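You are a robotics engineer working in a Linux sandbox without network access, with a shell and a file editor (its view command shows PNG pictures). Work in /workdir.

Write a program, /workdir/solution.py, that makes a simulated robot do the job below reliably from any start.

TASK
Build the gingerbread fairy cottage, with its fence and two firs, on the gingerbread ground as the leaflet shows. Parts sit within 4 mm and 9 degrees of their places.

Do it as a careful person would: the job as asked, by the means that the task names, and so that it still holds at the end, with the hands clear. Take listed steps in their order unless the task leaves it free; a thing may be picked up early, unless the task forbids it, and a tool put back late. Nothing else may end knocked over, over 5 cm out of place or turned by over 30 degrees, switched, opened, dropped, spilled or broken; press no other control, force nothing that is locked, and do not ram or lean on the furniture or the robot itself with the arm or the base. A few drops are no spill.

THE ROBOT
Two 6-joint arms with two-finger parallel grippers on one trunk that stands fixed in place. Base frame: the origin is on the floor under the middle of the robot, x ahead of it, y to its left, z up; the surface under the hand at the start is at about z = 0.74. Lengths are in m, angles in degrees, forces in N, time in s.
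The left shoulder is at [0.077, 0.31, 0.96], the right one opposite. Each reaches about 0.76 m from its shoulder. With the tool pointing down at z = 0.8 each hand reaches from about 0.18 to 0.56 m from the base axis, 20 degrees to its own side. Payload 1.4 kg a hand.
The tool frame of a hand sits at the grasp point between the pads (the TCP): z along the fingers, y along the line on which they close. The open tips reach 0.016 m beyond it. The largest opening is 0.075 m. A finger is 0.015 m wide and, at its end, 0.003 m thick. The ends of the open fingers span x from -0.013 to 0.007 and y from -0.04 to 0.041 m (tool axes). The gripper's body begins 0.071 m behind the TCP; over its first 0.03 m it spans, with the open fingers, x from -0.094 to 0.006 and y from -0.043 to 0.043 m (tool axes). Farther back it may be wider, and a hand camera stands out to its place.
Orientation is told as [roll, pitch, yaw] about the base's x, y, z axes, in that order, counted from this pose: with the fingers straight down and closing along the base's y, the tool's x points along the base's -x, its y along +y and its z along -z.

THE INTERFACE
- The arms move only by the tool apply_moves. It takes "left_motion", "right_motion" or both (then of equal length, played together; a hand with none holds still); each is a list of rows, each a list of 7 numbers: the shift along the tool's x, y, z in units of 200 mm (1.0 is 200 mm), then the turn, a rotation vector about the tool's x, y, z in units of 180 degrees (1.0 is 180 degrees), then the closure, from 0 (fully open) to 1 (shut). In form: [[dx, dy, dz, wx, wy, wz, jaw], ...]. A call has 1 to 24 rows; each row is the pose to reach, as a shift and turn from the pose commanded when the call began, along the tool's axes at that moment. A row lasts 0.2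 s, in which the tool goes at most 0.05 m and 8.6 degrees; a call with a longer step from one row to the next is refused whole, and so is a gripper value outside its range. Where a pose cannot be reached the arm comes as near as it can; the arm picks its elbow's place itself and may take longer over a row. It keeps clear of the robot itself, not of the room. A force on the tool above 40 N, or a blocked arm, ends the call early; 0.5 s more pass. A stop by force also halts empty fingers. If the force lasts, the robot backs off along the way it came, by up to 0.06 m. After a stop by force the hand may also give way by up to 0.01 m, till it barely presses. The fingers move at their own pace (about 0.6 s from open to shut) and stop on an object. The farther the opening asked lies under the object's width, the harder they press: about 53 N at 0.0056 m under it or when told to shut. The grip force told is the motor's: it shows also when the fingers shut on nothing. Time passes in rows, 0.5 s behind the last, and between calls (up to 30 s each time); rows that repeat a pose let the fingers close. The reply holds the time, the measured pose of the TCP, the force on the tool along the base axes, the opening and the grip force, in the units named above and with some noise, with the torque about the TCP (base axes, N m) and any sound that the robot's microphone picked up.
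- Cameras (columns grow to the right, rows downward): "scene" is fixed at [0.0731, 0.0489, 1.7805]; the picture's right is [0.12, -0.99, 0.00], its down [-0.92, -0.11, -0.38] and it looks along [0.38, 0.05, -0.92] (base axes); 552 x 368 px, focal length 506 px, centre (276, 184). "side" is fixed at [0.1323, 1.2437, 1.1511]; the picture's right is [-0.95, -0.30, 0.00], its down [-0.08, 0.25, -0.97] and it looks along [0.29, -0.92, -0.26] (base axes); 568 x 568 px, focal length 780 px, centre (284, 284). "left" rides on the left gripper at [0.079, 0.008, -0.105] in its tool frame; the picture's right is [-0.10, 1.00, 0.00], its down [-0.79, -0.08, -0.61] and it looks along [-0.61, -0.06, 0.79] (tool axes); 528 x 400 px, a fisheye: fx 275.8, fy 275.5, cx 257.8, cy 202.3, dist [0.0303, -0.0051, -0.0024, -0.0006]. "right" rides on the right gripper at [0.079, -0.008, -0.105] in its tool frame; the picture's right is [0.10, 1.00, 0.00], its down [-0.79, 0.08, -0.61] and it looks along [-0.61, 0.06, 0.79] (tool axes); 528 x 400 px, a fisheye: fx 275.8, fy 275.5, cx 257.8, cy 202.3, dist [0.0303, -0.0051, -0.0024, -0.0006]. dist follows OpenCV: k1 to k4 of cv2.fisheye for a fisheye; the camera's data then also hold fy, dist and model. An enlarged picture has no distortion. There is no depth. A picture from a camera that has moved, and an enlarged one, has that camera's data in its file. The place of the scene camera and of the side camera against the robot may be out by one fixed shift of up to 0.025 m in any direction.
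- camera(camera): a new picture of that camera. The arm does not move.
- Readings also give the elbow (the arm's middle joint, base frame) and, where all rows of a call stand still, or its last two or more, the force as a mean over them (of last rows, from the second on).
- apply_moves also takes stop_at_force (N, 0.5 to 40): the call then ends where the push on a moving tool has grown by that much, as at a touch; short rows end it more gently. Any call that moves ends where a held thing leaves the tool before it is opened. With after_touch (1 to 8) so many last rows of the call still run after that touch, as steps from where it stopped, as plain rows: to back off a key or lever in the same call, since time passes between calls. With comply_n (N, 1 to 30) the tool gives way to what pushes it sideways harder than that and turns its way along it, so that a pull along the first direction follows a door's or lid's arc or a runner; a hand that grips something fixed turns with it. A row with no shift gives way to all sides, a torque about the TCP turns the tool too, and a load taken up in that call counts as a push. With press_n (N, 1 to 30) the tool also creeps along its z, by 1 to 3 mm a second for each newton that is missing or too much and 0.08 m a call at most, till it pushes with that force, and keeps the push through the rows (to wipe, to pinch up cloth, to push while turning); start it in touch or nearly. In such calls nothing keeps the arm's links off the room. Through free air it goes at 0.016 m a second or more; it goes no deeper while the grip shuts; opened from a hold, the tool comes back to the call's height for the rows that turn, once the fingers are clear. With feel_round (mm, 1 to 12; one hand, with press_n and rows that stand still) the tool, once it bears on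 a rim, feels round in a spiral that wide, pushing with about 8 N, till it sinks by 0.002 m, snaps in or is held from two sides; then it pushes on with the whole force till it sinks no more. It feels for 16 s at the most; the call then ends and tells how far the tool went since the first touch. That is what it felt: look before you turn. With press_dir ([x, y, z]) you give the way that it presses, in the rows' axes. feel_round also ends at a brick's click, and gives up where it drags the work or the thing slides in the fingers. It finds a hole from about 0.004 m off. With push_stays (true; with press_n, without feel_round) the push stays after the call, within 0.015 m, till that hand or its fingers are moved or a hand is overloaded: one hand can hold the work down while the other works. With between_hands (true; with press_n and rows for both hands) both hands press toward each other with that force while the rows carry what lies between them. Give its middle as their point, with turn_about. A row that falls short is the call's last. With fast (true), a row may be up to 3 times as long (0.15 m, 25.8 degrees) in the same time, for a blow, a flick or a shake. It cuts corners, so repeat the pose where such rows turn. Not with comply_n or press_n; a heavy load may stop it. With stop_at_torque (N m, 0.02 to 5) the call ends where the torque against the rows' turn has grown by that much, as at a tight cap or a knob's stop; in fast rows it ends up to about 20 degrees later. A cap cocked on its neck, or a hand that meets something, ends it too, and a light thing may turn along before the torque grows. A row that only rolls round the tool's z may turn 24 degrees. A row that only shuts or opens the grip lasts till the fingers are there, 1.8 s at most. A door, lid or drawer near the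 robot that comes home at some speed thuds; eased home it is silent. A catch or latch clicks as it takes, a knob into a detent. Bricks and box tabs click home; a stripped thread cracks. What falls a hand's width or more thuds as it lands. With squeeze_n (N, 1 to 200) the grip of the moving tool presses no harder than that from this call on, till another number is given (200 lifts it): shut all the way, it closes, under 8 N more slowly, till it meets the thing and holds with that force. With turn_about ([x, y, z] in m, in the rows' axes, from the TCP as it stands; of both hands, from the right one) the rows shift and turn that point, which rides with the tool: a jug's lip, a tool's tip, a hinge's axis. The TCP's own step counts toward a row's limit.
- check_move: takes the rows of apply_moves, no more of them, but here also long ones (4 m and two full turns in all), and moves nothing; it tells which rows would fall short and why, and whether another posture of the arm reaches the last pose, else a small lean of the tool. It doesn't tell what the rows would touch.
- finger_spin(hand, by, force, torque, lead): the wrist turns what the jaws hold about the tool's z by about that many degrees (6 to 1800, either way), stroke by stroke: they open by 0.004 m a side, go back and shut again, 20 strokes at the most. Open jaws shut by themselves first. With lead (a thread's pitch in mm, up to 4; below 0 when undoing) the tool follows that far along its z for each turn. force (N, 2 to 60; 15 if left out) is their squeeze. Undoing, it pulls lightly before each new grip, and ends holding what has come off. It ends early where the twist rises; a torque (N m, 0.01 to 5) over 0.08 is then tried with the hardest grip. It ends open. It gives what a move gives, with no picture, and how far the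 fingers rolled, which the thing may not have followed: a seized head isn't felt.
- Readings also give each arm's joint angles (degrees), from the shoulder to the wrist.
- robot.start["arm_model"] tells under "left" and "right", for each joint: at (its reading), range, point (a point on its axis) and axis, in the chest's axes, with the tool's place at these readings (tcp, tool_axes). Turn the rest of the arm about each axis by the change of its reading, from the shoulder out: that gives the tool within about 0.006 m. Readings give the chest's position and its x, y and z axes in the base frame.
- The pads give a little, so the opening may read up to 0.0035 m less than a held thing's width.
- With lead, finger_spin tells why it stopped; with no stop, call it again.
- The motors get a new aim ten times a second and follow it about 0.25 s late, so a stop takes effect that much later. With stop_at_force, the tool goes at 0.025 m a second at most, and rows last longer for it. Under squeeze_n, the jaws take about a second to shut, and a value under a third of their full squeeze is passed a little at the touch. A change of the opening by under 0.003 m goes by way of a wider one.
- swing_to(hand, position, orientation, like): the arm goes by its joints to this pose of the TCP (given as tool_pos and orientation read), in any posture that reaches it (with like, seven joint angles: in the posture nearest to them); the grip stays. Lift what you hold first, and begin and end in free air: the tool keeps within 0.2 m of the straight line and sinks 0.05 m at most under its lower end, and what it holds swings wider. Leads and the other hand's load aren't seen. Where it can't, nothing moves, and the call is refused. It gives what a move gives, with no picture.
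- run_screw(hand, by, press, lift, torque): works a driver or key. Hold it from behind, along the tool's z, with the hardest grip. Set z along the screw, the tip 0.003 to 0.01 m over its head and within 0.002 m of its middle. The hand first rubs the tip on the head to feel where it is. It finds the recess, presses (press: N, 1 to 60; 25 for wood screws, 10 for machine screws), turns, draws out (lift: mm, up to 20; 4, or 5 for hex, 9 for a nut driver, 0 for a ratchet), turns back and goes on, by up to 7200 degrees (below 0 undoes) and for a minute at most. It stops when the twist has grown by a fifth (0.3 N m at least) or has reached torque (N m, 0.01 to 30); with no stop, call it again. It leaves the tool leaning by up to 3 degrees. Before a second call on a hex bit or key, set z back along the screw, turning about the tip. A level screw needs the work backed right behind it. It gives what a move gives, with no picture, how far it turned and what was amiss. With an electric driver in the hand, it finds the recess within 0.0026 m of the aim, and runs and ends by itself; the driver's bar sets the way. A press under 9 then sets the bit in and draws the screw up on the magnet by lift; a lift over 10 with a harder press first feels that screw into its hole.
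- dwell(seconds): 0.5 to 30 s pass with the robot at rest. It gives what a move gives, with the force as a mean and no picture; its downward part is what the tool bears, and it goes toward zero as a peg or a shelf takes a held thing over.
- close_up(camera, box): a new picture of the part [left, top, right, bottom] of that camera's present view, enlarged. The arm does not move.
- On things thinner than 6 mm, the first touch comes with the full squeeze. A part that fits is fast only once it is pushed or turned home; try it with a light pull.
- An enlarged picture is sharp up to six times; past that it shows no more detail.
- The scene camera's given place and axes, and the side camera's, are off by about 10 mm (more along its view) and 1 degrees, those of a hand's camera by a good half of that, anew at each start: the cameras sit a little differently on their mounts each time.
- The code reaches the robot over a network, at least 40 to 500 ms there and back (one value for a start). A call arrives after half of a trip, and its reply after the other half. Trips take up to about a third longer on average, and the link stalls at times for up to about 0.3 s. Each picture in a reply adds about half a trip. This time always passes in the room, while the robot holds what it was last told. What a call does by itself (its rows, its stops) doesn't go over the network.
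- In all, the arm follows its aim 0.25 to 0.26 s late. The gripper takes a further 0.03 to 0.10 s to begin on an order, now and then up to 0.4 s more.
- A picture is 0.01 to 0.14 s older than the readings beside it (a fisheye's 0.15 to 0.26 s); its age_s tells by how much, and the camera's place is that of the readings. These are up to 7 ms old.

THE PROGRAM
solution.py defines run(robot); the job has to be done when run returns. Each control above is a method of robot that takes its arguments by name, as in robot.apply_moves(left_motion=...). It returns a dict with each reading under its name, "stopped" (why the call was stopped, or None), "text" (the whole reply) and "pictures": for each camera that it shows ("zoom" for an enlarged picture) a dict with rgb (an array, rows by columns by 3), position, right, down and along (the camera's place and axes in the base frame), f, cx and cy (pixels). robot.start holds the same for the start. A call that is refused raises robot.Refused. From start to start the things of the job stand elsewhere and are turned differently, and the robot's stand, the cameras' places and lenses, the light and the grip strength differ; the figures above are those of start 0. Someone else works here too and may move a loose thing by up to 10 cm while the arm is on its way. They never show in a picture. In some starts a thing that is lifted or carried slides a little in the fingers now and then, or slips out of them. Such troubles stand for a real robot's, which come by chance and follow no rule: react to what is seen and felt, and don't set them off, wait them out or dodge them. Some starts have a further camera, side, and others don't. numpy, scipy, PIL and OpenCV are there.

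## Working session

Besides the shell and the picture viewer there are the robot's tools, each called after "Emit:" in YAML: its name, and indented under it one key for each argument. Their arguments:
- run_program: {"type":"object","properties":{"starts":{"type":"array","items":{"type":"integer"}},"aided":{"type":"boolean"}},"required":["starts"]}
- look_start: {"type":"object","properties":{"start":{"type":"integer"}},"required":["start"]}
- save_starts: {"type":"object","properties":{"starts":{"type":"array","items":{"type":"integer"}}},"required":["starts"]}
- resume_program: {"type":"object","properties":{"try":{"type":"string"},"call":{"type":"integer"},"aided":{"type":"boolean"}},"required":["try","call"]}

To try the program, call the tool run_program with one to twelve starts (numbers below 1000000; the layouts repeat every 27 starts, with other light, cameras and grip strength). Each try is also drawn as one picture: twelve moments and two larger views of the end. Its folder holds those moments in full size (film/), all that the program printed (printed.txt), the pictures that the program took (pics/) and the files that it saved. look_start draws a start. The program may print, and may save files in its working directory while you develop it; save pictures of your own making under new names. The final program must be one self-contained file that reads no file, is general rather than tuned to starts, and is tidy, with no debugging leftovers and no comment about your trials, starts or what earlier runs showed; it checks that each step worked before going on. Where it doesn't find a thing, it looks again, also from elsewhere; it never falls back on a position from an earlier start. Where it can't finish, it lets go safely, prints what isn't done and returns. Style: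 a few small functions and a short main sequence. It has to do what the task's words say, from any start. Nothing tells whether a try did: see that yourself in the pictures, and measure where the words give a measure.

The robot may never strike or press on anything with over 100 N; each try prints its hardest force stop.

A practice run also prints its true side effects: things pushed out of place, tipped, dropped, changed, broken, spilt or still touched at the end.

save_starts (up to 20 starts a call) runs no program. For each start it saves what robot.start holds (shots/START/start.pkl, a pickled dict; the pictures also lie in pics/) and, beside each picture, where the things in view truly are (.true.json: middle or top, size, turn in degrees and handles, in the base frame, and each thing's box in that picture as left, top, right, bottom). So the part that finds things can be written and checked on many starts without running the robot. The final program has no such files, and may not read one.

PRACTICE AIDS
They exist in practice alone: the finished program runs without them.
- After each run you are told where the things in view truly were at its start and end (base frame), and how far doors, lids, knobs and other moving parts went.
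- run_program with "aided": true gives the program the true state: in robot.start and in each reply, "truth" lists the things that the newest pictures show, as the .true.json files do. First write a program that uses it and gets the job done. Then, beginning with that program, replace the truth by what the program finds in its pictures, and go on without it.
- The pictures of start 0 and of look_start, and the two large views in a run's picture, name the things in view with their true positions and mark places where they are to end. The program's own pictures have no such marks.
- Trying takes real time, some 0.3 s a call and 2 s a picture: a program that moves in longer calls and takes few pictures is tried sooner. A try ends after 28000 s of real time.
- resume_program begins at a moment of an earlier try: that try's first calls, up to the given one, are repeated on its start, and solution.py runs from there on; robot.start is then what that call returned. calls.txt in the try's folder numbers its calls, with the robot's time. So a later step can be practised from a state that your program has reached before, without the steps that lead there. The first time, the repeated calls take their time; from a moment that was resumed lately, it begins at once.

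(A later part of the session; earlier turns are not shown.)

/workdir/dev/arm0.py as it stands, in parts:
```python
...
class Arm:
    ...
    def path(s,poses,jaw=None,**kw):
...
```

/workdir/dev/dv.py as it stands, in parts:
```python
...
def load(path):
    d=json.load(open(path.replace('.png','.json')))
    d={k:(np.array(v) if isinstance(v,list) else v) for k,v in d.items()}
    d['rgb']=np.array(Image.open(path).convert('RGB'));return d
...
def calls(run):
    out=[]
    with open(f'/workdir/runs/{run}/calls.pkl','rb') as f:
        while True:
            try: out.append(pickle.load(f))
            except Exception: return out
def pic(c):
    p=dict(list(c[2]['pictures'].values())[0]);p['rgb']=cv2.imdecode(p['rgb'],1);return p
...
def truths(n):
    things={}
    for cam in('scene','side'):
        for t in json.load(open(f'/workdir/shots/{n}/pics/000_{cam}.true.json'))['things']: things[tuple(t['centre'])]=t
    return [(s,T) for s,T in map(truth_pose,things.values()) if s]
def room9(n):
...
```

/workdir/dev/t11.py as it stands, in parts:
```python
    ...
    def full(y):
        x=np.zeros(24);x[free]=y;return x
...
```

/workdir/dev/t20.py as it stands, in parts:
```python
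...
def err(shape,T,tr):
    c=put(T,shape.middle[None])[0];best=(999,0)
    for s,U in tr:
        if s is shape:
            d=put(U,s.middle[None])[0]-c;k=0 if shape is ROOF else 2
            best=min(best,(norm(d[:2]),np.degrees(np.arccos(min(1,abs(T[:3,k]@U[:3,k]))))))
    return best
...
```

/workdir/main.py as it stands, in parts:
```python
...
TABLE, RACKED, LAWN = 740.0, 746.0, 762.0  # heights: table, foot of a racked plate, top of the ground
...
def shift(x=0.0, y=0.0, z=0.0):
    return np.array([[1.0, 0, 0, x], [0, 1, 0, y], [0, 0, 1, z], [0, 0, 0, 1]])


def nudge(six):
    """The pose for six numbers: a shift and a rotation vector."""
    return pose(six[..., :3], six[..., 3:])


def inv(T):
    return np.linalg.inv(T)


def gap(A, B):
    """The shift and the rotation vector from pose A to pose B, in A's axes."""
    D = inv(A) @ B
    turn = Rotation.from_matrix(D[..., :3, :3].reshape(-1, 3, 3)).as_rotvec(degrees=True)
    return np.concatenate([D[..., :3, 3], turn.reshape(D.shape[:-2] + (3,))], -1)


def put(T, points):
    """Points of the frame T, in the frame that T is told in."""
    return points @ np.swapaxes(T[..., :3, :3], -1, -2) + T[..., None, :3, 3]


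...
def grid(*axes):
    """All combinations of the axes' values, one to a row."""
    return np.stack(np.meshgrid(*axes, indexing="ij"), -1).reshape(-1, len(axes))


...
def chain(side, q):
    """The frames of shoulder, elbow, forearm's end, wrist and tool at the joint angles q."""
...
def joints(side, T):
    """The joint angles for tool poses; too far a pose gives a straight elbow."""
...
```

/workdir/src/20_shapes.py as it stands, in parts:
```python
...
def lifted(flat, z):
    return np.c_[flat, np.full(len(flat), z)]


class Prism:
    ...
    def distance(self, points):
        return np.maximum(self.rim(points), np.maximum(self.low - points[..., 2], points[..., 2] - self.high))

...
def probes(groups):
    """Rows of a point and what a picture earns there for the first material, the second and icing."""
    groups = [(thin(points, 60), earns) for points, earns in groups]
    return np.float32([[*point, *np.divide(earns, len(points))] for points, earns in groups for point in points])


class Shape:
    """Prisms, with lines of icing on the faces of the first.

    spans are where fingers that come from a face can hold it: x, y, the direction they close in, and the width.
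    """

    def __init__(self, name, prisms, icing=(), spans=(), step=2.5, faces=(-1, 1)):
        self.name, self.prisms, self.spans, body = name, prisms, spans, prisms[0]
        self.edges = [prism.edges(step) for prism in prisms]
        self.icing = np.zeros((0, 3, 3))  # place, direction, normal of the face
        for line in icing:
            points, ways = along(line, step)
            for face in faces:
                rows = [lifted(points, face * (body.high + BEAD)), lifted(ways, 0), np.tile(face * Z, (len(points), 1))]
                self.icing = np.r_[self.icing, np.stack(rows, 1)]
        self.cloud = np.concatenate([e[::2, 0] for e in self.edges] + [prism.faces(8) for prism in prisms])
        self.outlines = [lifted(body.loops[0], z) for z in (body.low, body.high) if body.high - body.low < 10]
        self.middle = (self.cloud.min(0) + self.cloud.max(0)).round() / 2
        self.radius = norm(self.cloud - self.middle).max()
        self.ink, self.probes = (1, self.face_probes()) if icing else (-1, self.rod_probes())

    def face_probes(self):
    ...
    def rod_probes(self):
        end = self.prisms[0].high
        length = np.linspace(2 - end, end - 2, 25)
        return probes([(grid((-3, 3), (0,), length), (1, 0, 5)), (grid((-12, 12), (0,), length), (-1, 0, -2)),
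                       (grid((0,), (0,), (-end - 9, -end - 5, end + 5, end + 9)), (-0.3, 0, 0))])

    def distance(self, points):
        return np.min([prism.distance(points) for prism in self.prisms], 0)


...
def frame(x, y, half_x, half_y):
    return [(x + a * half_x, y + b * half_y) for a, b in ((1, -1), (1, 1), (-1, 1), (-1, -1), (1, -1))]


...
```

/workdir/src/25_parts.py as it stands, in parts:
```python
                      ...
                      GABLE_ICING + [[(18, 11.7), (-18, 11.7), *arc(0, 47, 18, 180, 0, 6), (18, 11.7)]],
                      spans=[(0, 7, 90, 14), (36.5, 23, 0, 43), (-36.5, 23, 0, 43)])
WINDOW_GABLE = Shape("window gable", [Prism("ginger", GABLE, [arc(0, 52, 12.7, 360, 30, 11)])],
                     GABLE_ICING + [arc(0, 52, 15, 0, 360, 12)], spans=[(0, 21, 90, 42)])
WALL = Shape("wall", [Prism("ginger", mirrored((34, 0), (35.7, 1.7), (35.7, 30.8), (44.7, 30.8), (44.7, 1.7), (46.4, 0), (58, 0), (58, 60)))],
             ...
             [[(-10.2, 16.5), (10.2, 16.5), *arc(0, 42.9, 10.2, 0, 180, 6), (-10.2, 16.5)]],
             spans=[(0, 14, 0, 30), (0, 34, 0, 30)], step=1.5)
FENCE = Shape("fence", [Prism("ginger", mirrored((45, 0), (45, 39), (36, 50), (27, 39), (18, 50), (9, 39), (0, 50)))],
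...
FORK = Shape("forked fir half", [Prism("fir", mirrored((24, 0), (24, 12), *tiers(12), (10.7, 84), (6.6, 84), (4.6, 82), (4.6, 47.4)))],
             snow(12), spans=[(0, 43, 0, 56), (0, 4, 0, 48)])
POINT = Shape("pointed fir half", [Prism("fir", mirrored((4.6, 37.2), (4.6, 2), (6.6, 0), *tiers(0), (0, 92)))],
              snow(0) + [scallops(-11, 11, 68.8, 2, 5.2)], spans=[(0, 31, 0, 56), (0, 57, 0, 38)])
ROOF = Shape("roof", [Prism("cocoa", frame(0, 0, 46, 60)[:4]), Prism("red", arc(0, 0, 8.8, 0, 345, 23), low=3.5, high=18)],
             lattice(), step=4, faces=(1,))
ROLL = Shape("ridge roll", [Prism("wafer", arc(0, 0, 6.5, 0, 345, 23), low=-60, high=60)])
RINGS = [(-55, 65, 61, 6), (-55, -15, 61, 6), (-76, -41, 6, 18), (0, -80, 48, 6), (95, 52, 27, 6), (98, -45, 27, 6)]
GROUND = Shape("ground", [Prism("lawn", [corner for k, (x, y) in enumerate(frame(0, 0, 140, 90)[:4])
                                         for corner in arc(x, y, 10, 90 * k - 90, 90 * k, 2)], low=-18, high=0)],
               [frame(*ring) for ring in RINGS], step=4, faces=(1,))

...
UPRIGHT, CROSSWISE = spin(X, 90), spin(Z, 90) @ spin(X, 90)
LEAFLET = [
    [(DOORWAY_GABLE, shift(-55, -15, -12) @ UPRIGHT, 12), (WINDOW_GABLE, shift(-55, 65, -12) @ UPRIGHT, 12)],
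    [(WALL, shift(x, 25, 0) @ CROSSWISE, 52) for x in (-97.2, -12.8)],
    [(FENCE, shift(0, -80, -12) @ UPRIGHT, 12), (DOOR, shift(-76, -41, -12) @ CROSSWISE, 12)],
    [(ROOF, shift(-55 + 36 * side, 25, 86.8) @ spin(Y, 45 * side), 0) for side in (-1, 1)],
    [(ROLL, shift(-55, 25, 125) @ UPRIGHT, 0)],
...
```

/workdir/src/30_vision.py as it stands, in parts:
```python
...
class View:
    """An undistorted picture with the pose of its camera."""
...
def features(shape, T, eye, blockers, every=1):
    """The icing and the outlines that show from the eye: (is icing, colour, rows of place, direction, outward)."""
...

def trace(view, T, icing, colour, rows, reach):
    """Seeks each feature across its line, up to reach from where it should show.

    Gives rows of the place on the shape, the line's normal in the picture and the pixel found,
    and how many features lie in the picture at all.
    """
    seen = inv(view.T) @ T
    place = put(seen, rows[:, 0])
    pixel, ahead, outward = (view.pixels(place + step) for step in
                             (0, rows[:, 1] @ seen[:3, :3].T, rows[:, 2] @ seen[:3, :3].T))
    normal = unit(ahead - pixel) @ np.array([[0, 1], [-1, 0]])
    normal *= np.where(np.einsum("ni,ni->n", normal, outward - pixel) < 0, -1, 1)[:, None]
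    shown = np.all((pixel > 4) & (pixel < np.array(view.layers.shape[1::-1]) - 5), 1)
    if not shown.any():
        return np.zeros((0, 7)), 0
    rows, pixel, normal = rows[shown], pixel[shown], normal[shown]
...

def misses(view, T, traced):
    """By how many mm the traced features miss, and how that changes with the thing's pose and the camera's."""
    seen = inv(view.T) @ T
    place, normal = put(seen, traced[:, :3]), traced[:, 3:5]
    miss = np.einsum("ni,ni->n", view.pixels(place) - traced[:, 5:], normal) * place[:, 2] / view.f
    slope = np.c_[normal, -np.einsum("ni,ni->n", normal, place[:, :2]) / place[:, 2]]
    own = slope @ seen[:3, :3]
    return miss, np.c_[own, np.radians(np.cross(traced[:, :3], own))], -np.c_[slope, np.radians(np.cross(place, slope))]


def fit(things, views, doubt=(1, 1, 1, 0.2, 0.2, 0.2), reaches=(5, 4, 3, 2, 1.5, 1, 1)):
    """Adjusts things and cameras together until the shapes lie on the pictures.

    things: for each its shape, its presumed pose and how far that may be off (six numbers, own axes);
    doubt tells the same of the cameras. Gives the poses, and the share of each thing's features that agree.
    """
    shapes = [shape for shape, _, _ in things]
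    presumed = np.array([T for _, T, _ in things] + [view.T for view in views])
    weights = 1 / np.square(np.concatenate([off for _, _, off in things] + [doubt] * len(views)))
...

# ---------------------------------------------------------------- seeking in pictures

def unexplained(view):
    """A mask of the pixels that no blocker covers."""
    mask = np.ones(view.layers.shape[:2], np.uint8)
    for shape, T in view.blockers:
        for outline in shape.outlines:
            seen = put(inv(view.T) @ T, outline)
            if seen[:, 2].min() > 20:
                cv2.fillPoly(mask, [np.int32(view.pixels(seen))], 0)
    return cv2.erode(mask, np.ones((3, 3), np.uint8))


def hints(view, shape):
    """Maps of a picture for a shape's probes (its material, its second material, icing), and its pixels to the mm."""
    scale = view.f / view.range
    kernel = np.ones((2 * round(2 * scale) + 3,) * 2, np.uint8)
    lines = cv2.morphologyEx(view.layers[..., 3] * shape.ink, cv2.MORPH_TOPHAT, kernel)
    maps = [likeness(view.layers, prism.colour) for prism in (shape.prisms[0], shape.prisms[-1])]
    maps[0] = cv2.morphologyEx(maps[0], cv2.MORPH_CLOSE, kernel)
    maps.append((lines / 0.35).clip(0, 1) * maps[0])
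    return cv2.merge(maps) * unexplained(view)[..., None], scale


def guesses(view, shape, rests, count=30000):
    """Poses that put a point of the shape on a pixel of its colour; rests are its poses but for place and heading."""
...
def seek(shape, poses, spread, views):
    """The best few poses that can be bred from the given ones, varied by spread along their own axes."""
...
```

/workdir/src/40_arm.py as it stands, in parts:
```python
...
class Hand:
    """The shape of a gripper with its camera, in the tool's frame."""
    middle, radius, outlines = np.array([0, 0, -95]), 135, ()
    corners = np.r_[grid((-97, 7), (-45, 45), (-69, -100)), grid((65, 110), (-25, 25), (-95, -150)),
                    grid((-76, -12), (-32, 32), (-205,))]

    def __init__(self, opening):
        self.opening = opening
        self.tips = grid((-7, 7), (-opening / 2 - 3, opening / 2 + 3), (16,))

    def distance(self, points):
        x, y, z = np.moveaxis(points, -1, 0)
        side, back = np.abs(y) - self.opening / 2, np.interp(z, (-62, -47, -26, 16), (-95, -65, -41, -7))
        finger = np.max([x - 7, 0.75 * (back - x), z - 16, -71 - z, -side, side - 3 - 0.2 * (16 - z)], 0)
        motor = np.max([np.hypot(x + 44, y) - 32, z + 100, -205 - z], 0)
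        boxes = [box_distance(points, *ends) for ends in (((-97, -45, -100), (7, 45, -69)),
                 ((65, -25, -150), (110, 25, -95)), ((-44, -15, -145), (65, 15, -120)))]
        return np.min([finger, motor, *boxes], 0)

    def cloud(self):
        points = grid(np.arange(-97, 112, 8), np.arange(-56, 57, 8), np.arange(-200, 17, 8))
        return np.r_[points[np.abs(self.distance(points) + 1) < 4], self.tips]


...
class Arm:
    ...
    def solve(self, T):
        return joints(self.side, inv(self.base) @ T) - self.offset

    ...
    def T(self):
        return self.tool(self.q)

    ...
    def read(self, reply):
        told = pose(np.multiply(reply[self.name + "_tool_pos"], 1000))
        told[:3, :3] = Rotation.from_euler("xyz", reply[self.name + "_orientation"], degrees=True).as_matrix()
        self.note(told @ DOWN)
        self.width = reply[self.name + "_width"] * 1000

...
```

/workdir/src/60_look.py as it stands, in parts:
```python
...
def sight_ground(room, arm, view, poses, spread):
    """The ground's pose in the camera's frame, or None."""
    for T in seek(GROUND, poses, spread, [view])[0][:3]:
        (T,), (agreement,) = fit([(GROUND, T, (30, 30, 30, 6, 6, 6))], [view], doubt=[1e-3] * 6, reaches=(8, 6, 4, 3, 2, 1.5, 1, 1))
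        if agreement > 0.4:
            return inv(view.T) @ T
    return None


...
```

View /workdir/v/a.png

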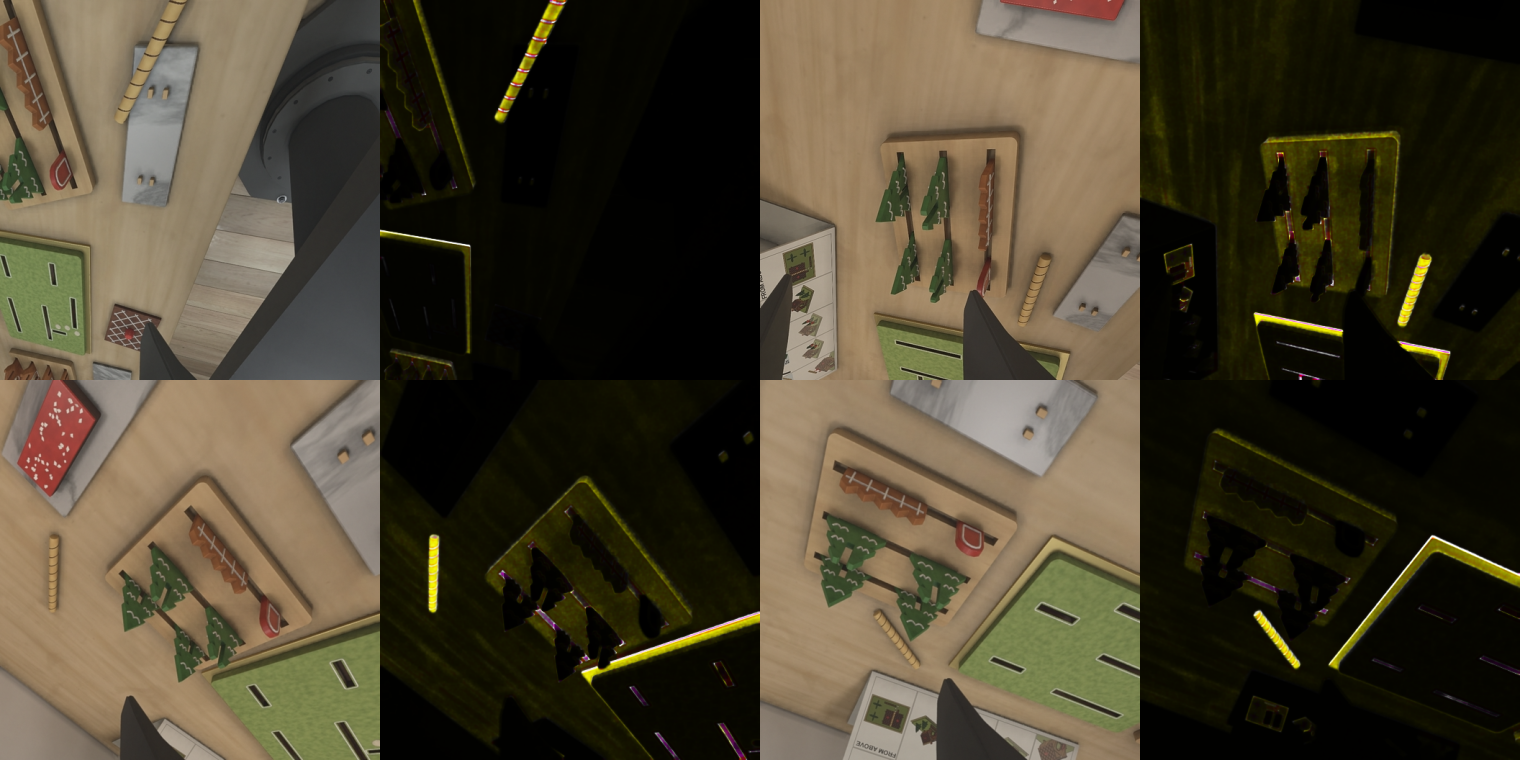

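```bash
cd /workdir && python3 - <<'E'
s=open('src/20_shapes.py').read()
s=s.replace('''    spans are where fingers that come from a face can hold it: x, y, the direction they close in, and the width.
    """

    def __init__(self, name, prisms, icing=(), spans=(), step=2.5, faces=(-1, 1)):
        self.name, self.prisms, self.spans, body = name, prisms, spans, prisms[0]
''','''    spans are where fingers that come from a face can hold it: x, y, the direction they close in, and the width.
    necks are where fingers that come from the top can hold it by both edges: y of their tips, and the width.
    covers are flat polygons that stand for it in a picture.
    """

    def __init__(self, name, prisms, icing=(), spans=(), necks=(), covers=None, step=2.5, faces=(-1, 1)):
        self.name, self.prisms, self.spans, self.necks, body = name, prisms, spans, necks, prisms[0]
        self.covers = [lifted(body.loops[0], z) for z in (body.low, body.high)] if covers is None else covers
''')
s=s.replace('''        self.outlines = [lifted(body.loops[0], z) for z in (body.low, body.high) if body.high - body.low < 10]
''','')
s=s.replace('self.ink, self.probes = (1, self.face_probes()) if icing else (-1, self.rod_probes())','self.probes = self.face_probes() if icing else self.rod_probes()')
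s=s.replace('''        return probes([(grid((-3, 3), (0,), length), (1, 0, 5)), (grid((-12, 12), (0,), length), (-1, 0, -2)),
                       (grid((0,), (0,), (-end - 9, -end - 5, end + 5, end + 9)), (-0.3, 0, 0))])''',
'''        return probes([(grid((-3, 3), (0,), length), (2.2, 0, 0)), (grid((-12, 12), (0,), length), (-2.2, 0, 0)),
                       (grid((0,), (0,), (-end - 9, -end - 5, end + 5, end + 9)), (-0.6, 0, 0))])''')
open('src/20_shapes.py','w').write(s)
s=open('src/25_parts.py').read()
s=s.replace('low=-60, high=60)])','low=-60, high=60)], covers=[])')
s=s.replace('''[frame(*ring) for ring in RINGS], step=4, faces=(1,))''','''[frame(*ring) for ring in RINGS], step=4, faces=(1,),
               covers=[lifted(frame(0, 0, 166, 116) + frame(0, 0, 146, 96), -19)])''')
s=s.replace('(36.5, 23, 0, 43), (-36.5, 23, 0, 43)])','(36.5, 23, 0, 43), (-36.5, 23, 0, 43)], necks=[(88, 72)])').replace('spans=[(0, 21, 90, 42)])','spans=[(0, 21, 90, 42)], necks=[(88, 72)])')
s=s.replace('(0, 34, 0, 30)], step','(0, 34, 0, 30)], necks=[(30, 30)], step').replace('(0, 4, 0, 48)])','(0, 4, 0, 48)], necks=[(61, 38)])').replace('(0, 57, 0, 38)])','(0, 57, 0, 38)], necks=[(49, 38)])')
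open('src/25_parts.py','w').write(s)
s=open('src/30_vision.py').read()
s=s.replace('for outline in shape.outlines:\n            seen = put(inv(view.T) @ T, outline)','for cover in shape.covers:\n            seen = put(inv(view.T) @ T, cover)')
s=s.replace('view.layers[..., 3] * shape.ink','view.layers[..., 3]')
s=s.replace('''def trace(view, T, icing, colour, rows, reach):
    """Seeks each feature across its line, up to reach from where it should show.
''','''def trace(view, seen, icing, colour, rows, reach):
    """Seeks each feature across its line, up to reach from where the pose seen from the camera puts it.
''').replace('''    seen = inv(view.T) @ T
    place = put(seen, rows[:, 0])''','''    place = put(seen, rows[:, 0])''')
s=s.replace('def misses(view, T, traced):','def misses(view, seen, traced):').replace('''    seen = inv(view.T) @ T
    place, normal''','''    place, normal''')
old=s[s.index('def fit(things'):s.index('# ---------------------------------------------------------------- seeking')]
new='''def fit(things, views, reaches=(5, 4, 3, 2, 1.5, 1, 1)):
    """Adjusts things and cameras together until the shapes lie on the pictures; the last camera stays as it is.

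    things: for each its shape, its presumed pose and how far that may be off (six numbers, own axes).
    Gives the poses, and for each thing and view the share of its features that agree.
    """
    shapes, count = [shape for shape, _, _ in things], len(things)
    presumed = np.array([T for _, T, _ in things] + [view.T for view in views])
    doubts = [off for _, _, off in things] + [(1.5, 1.5, 1.5, 0.3, 0.3, 0.3)] * (len(views) - 1) + [[1e-3] * 6]
    weights, poses = 1 / np.square(np.concatenate(doubts)), presumed
    groups = [(k, count + j, group) for k, shape in enumerate(shapes) for j, view in enumerate(views)
              for group in features(shape, poses[k], view.T[:3, 3], [*zip(shapes, poses), *view.blockers])]
    for reach in reaches:
        traces = [(k, j, *trace(views[j - count], inv(poses[j]) @ poses[k], *group, reach)) for k, j, group in groups]
        for _ in range(3):
            H, g = np.diag(weights), weights * gap(presumed, poses).ravel()
            agree, shown = np.zeros((count, len(views))), np.full((count, len(views)), 20.0)
            for k, j, traced, number in traces:
                miss, *slopes = misses(views[j - count], inv(poses[j]) @ poses[k], traced)
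                J, at = np.hstack(slopes), np.r_[6 * k:6 * k + 6, 6 * j:6 * j + 6]
                weighted = J.T * (2 / (1 + (miss / (0.35 * reach)) ** 2) ** 2)
                H[np.ix_(at, at)] += weighted @ J
                g[at] += weighted @ miss
                agree[k, j - count] += np.sum(np.abs(miss) < 0.6)
                shown[k, j - count] += number
            poses = poses @ nudge(-np.linalg.solve(H, g).reshape(-1, 6))
    return poses[:count], agree / shown


'''
s=s.replace(old,new)
open('src/30_vision.py','w').write(s)
s=open('src/40_arm.py').read()
s=s.replace('middle, radius, outlines =','middle, radius, covers =')
open('src/40_arm.py','w').write(s)
s=open('src/60_look.py').read()
s=s.replace('''        (T,), (agreement,) = fit([(GROUND, T, (30, 30, 30, 6, 6, 6))], [view], doubt=[1e-3] * 6, reaches=(8, 6, 4, 3, 2, 1.5, 1, 1))
        if agreement > 0.4:''','''        (T,), agreement = fit([(GROUND, T, (30, 30, 30, 6, 6, 6))], [view], reaches=(8, 6, 4, 3, 2, 1.5, 1, 1))
        if agreement.min() > 0.4:''')
open('src/60_look.py','w').write(s)
E
./build.sh none; cat > dev/t22.py <<'E'
from t20 import *
def rests(shape):
    if shape is ROLL: return np.array([shift(z=z+6.5)@UPRIGHT for z in (740,748,762)])
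    lying=[shift(z=z+3.5) for z in (740,748,762)]
    return np.array(lying+([] if shape is ROOF else [shift(z=RACKED)@UPRIGHT]*3))
for n in map(int,sys.argv[1:]):
    room,V,parts=room9(n);tr=truths(n)
    print(n,[v[0] for v in V if v[0]!='tile'][-10:])
    for tag in sorted({str(v[0]) for v in V if v[0]!='tile'}):
        vs=[v for v in V if str(v[0])==tag]
        if len(vs)>4: continue
        known=[(GROUND,room.ground.T)];wanted=[s for st in LEAFLET for s,_,_ in st];t=time.time()
        views=[View(p,T,T[:3,3]+T[:3,2]*(T[2,3]-790)/-T[2,2],b) for _,p,T,b,a in vs[:2]]
        for rnd in range(4):
            for v,x in zip(views,vs): v.blockers=x[3]+known
            c=[]
            for shape in dict.fromkeys(wanted):
                g=np.concatenate([guesses(v,shape,rests(shape),15000) for v in views])
                if not len(g): continue
                P,r=seek(shape,g,np.array([3,3,3,3,3,3.]),views)
                if r[0]<.4: continue
                (U,),(ag,)=fit([(shape,P[0],(4,4,4,4,4,4))],views,reaches=(4,3,2,1.5,1))
                c.append((ag.mean()*r[0],r[0],ag,shape,U))
            c.sort(key=lambda x:-x[0]);line=f' {tag} r{rnd}:';got=0
            for sc,r,ag,shape,U in c:
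                e=err(shape,U,tr);clash=any(s.distance(put(inv(T)@U,shape.cloud)).min()<1 for s,T in known[1:])
                take=sc>.45 and not clash
                if take: known.append((shape,U));wanted.remove(shape);got=1
                line+=f' {"+" if take else ""}{shape.name[:4]} {r:.1f}/{ag.mean():.2f}'+('OK' if e[0]<15 and e[1]<10 else 'x')
            print(line,f'{time.time()-t:.0f}s')
            if not got: break
E
cd dev && python3 t22.py 1 7
```

```text
1 ['stroke', 'stroke', 'stroke', 'stroke', 'stroke', 'stroke', 'stroke', 'stroke', 'stroke', 'stroke']
 0 r0: +door 1.8/0.68OK +wind 1.7/0.56OK +wall 1.2/0.71OK fenc 1.1/0.10x 7s
 0 r1: 10s
 1 r0: +wind 1.6/0.67OK door 1.3/0.57x wall 1.0/0.14x fenc 1.0/0.08x roof 0.4/0.02x 8s
 1 r1: wall 0.8/0.29x door 0.8/0.18OK fenc 0.8/0.18x 14s
 10 r0: +roof 1.8/0.74OK door 0.8/0.03x 3s
 10 r1: roof 0.5/0.01x 5s
 11 r0: +roof 2.5/0.81OK door 0.8/0.11x 3s
 11 r1: 3s
 12 r0: +ridg 1.6/0.81OK 6s
 12 r1: 11s
 2 r0: +door 1.9/0.73OK +fork 1.3/0.60OK poin 1.0/0.46x ridg 0.5/0.12x roof 0.7/0.04x 10s
 2 r1: ridg 0.4/0.13x 19s
 3 r0: +fenc 1.9/0.67OK +fork 1.9/0.58OK poin 1.7/0.49x door 0.9/0.36x ridg 0.5/0.21x wall 1.0/0.10x wind 0.5/0.04x door 0.5/0.04x roof 0.4/0.02x 10s
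 3 r1: door 0.9/0.36x ridg 0.5/0.20x poin 0.6/0.08x fork 0.7/0.06x roof 0.4/0.02x 18s
 4 r0: +wall 1.4/0.53OK fenc 1.0/0.24x door 0.8/0.08x wind 0.8/0.05x 7s
 4 r1: +wall 1.3/0.63OK fenc 0.8/0.15x wind 0.7/0.11x door 0.7/0.06x 13s
 4 r2: door 0.5/0.47OK wind 0.5/0.14x fenc 0.6/0.02x 17s
 5 r0: +poin 1.5/0.58OK +fork 1.3/0.59OK +door 0.9/0.73OK 10s
 5 r1: 19s
 6 r0: +poin 1.1/0.65OK fork 1.0/0.43x 7s
 6 r1: fork 0.8/0.51OK poin 0.7/0.11x 15s
7 [10, 10, 10, 11, 11, 11, 12, 12, 12, 'stroke']
 0 r0: wind 1.1/0.31OK door 1.1/0.20x fenc 1.0/0.10x wall 1.0/0.07x 7s
 1 r0: +wind 1.3/0.69OK door 1.1/0.63x wall 0.9/0.35x fenc 1.0/0.12x roof 0.5/0.02x 8s
 1 r1: wall 0.9/0.26x door 0.9/0.16OK fenc 0.9/0.14x 14s
 10 r0: +roof 2.3/0.78OK door 0.9/0.05x 7s
 10 r1: 12s
 11 r0: +roof 2.4/0.81OK door 0.9/0.16x wall 0.4/0.03x 6s
 11 r1: wall 0.4/0.03x 11s
 12 r0: +ridg 1.7/0.76OK 7s
 12 r1: 13s
 2 r0: +door 1.6/0.73OK +fork 1.1/0.57OK fenc 0.5/0.20x poin 0.9/0.10x ridg 0.5/0.15x wall 0.4/0.12x roof 0.7/0.04x 9s
 2 r1: fenc 0.5/0.25x ridg 0.4/0.19x wall 0.5/0.12x 17s
 3 r0: +fenc 1.9/0.63OK +fork 1.5/0.54OK poin 1.2/0.34x wall 1.0/0.20x door 0.7/0.13x door 0.5/0.05x wind 0.6/0.05x roof 0.5/0.04x ridg 0.5/0.02x 10s
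 3 r1: door 0.7/0.14x poin 0.5/0.07x fork 0.5/0.04x roof 0.5/0.04x 19s
 4 r0: +wall 2.0/0.59OK fenc 1.1/0.26x door 1.0/0.17x wind 1.0/0.10x roof 0.5/0.04x 7s
 4 r1: +wall 1.7/0.67OK fenc 1.2/0.14x door 1.0/0.14x wind 1.0/0.07x roof 0.4/0.04x 13s
 4 r2: door 0.8/0.17x fenc 1.1/0.09x wind 0.8/0.08x 19s
 5 r0: +fork 1.5/0.62OK +poin 1.5/0.58OK door 0.9/0.13x roof 0.4/0.03x 10s
 5 r1: door 0.9/0.15x poin 0.6/0.16x fork 0.6/0.16x roof 0.4/0.05x 20s
 6 r0: +poin 0.9/0.70OK fork 0.9/0.35x 8s
 6 r1: poin 0.6/0.15x fork 0.6/0.13x 16s
 stroke r0: ridg 0.6/0.31x fenc 0.4/0.19x wall 0.5/0.08x 3s
```

```bash
cd /workdir/dev
python3 - <<'E'
from dv import *
for n in (7,8):
    ST=pickle.load(open(f'../runs/010_start{n}/strokes.pkl','rb'))
    for spot in dict.fromkeys(s[1] for s in ST):
        for kind in 'DF':
            S=[s for s in ST if s[1]==spot and s[2]==kind];side=S[0][0]
            aim=np.array([s[3] for s in S]);a=np.array([s[4] for s in S]);m=aim[0]-joints(side,shift(z=10)@chain(side,aim[0])[-1]);s=np.where(m>-.02,1,-1)
            print(n,spot,kind,'move',m,'lag',((aim-a)*s).mean(0),'sd',(aim-a).std(0))
E
grep -h "left\|slip" ../runs/009_start1/calls.txt | head -3; python3 - <<'E'
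import sys;sys.path.insert(0,'/workdir/dev')
from dv import *
C=calls('009_start1');print([c[2] for c in C if c[0]=='apply_moves'][5]);print(pic([c for c in C if c[0]=='close_up'][0])['rgb'].shape)
E
```

```text
7 (450, 130) D move [-0.    0.42  1.57 -1.98  0.   -0.  ] lag [ 0.15  0.35 -0.08 -0.09  0.22  0.26] sd [0.07 0.09 0.25 0.14 0.02 0.14]
7 (450, 130) F move [ 0.    0.41  1.57 -1.98  0.    0.  ] lag [ 0.07  0.37 -0.18 -0.08  0.17  0.16] sd [0.03 0.16 0.24 0.19 0.05 0.08]
7 (430, -20) D move [-0.    0.1   2.09 -2.19  0.    0.  ] lag [-0.02 -0.04  0.52  0.39  0.24  0.08] sd [0.04 0.12 0.27 0.18 0.12 0.13]
7 (430, -20) F move [-0.    0.12  2.06 -2.17  0.    0.  ] lag [-0.03 -0.02  0.3   0.28  0.28  0.04] sd [0.11 0.21 0.51 0.31 0.15 0.1 ]
7 (330, 100) D move [ 0.    0.82  1.25 -2.07  0.    0.  ] lag [0.11 0.32 0.13 0.16 0.28 0.16] sd [0.09 0.17 0.17 0.17 0.11 0.12]
7 (330, 100) F move [ 0.    0.81  1.25 -2.07  0.    0.  ] lag [0.1  0.34 0.12 0.13 0.29 0.1 ] sd [0.11 0.12 0.21 0.16 0.1  0.17]
8 (450, 130) D move [-0.    0.42  1.57 -1.98  0.   -0.  ] lag [ 0.09  0.36 -0.23 -0.04  0.12  0.17] sd [0.09 0.29 0.56 0.37 0.1  0.16]
8 (450, 130) F move [ 0.    0.41  1.57 -1.98  0.    0.  ] lag [0.14 0.33 0.05 0.1  0.26 0.14] sd [0.11 0.16 0.27 0.23 0.18 0.2 ]
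8 (430, -20) D move [-0.    0.1   2.09 -2.19  0.    0.  ] lag [-0.03  0.18  0.17  0.17  0.17  0.02] sd [0.1  0.3  0.59 0.42 0.12 0.1 ]
8 (430, -20) F move [-0.    0.12  2.06 -2.17  0.    0.  ] lag [-0.12  0.06  0.4   0.32  0.16 -0.15] sd [0.06 0.16 0.29 0.24 0.1  0.13]
8 (330, 100) D move [ 0.    0.82  1.25 -2.07  0.    0.  ] lag [ 0.04  0.36 -0.02  0.02  0.22  0.08] sd [0.08 0.17 0.24 0.2  0.07 0.12]
8 (330, 100) F move [ 0.    0.81  1.25 -2.07  0.    0.  ] lag [0.02 0.36 0.09 0.12 0.14 0.08] sd [0.09 0.09 0.14 0.14 0.1  0.19]
{'stopped': None, 'text': "t: 17.5\nleft_tool_pos: [0.5204, 0.0847, 1.062]\nleft_orientation: [26.7, 7.4, -106.0]\nleft_contact_force: [-1.0, 1.9, -1.1]\nleft_moment: [-0.01, 0.0, -0.01]\nleft_width: 0.0749\nleft_finger_force: 0.0\nleft_joint angles: [34.5, 41.8, 0.0, 35.0, 79.5, 104.6, -76.3]\nleft_elbow: [0.2189, 0.1877, 1.1588]\nright_tool_pos: [0.2619, -0.4683, 1.1063]\nright_orientation: [-13.2, -21.2, -2.5]\nright_contact_force: [-0.7, -0.8, -0.5]\nright_moment: [0.0, -0.02, 0.01]\nright_width: 0.0749\nright_finger_force: 0.1\nright_joint angles: [-34.9, -10.1, 0.0, 85.3, 79.9, 90.2, -29.9]\nright_elbow: [0.0395, -0.2872, 1.2181]\nleft joints allow a turn about the tool's z of: [40.0, -10.0]\nchest position: [0.0002, -0.0, 0.96]\nchest axes: [[1.0, 0.0, 0.0], [0.0, 1.0, 0.0], [0.0, 0.0, 1.0]]", 't': 17.5, 'left_tool_pos': [0.5204, 0.0847, 1.062], 'left_orientation': [26.7, 7.4, -106.0], 'left_contact_force': [-1.0, 1.9, -1.1], 'left_moment': [-0.01, 0.0, -0.01], 'left_width': 0.0749, 'left_finger_force': 0.0, 'left_joint angles': [34.5, 41.8, 0.0, 35.0, 79.5, 104.6, -76.3], 'left_elbow': [0.2189, 0.1877, 1.1588], 'right_tool_pos': [0.2619, -0.4683, 1.1063], 'right_orientation': [-13.2, -21.2, -2.5], 'right_contact_force': [-0.7, -0.8, -0.5],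 'right_moment': [0.0, -0.02, 0.01], 'right_width': 0.0749, 'right_finger_force': 0.1, 'right_joint angles': [-34.9, -10.1, 0.0, 85.3, 79.9, 90.2, -29.9], 'right_elbow': [0.0395, -0.2872, 1.2181], "left joints allow a turn about the tool's z of": [40.0, -10.0], 'chest position': [0.0002, -0.0, 0.96], 'chest axes': [[1.0, 0.0, 0.0], [0.0, 1.0, 0.0], [0.0, 0.0, 1.0]], 'pictures': {}}
(528, 528, 3)
```

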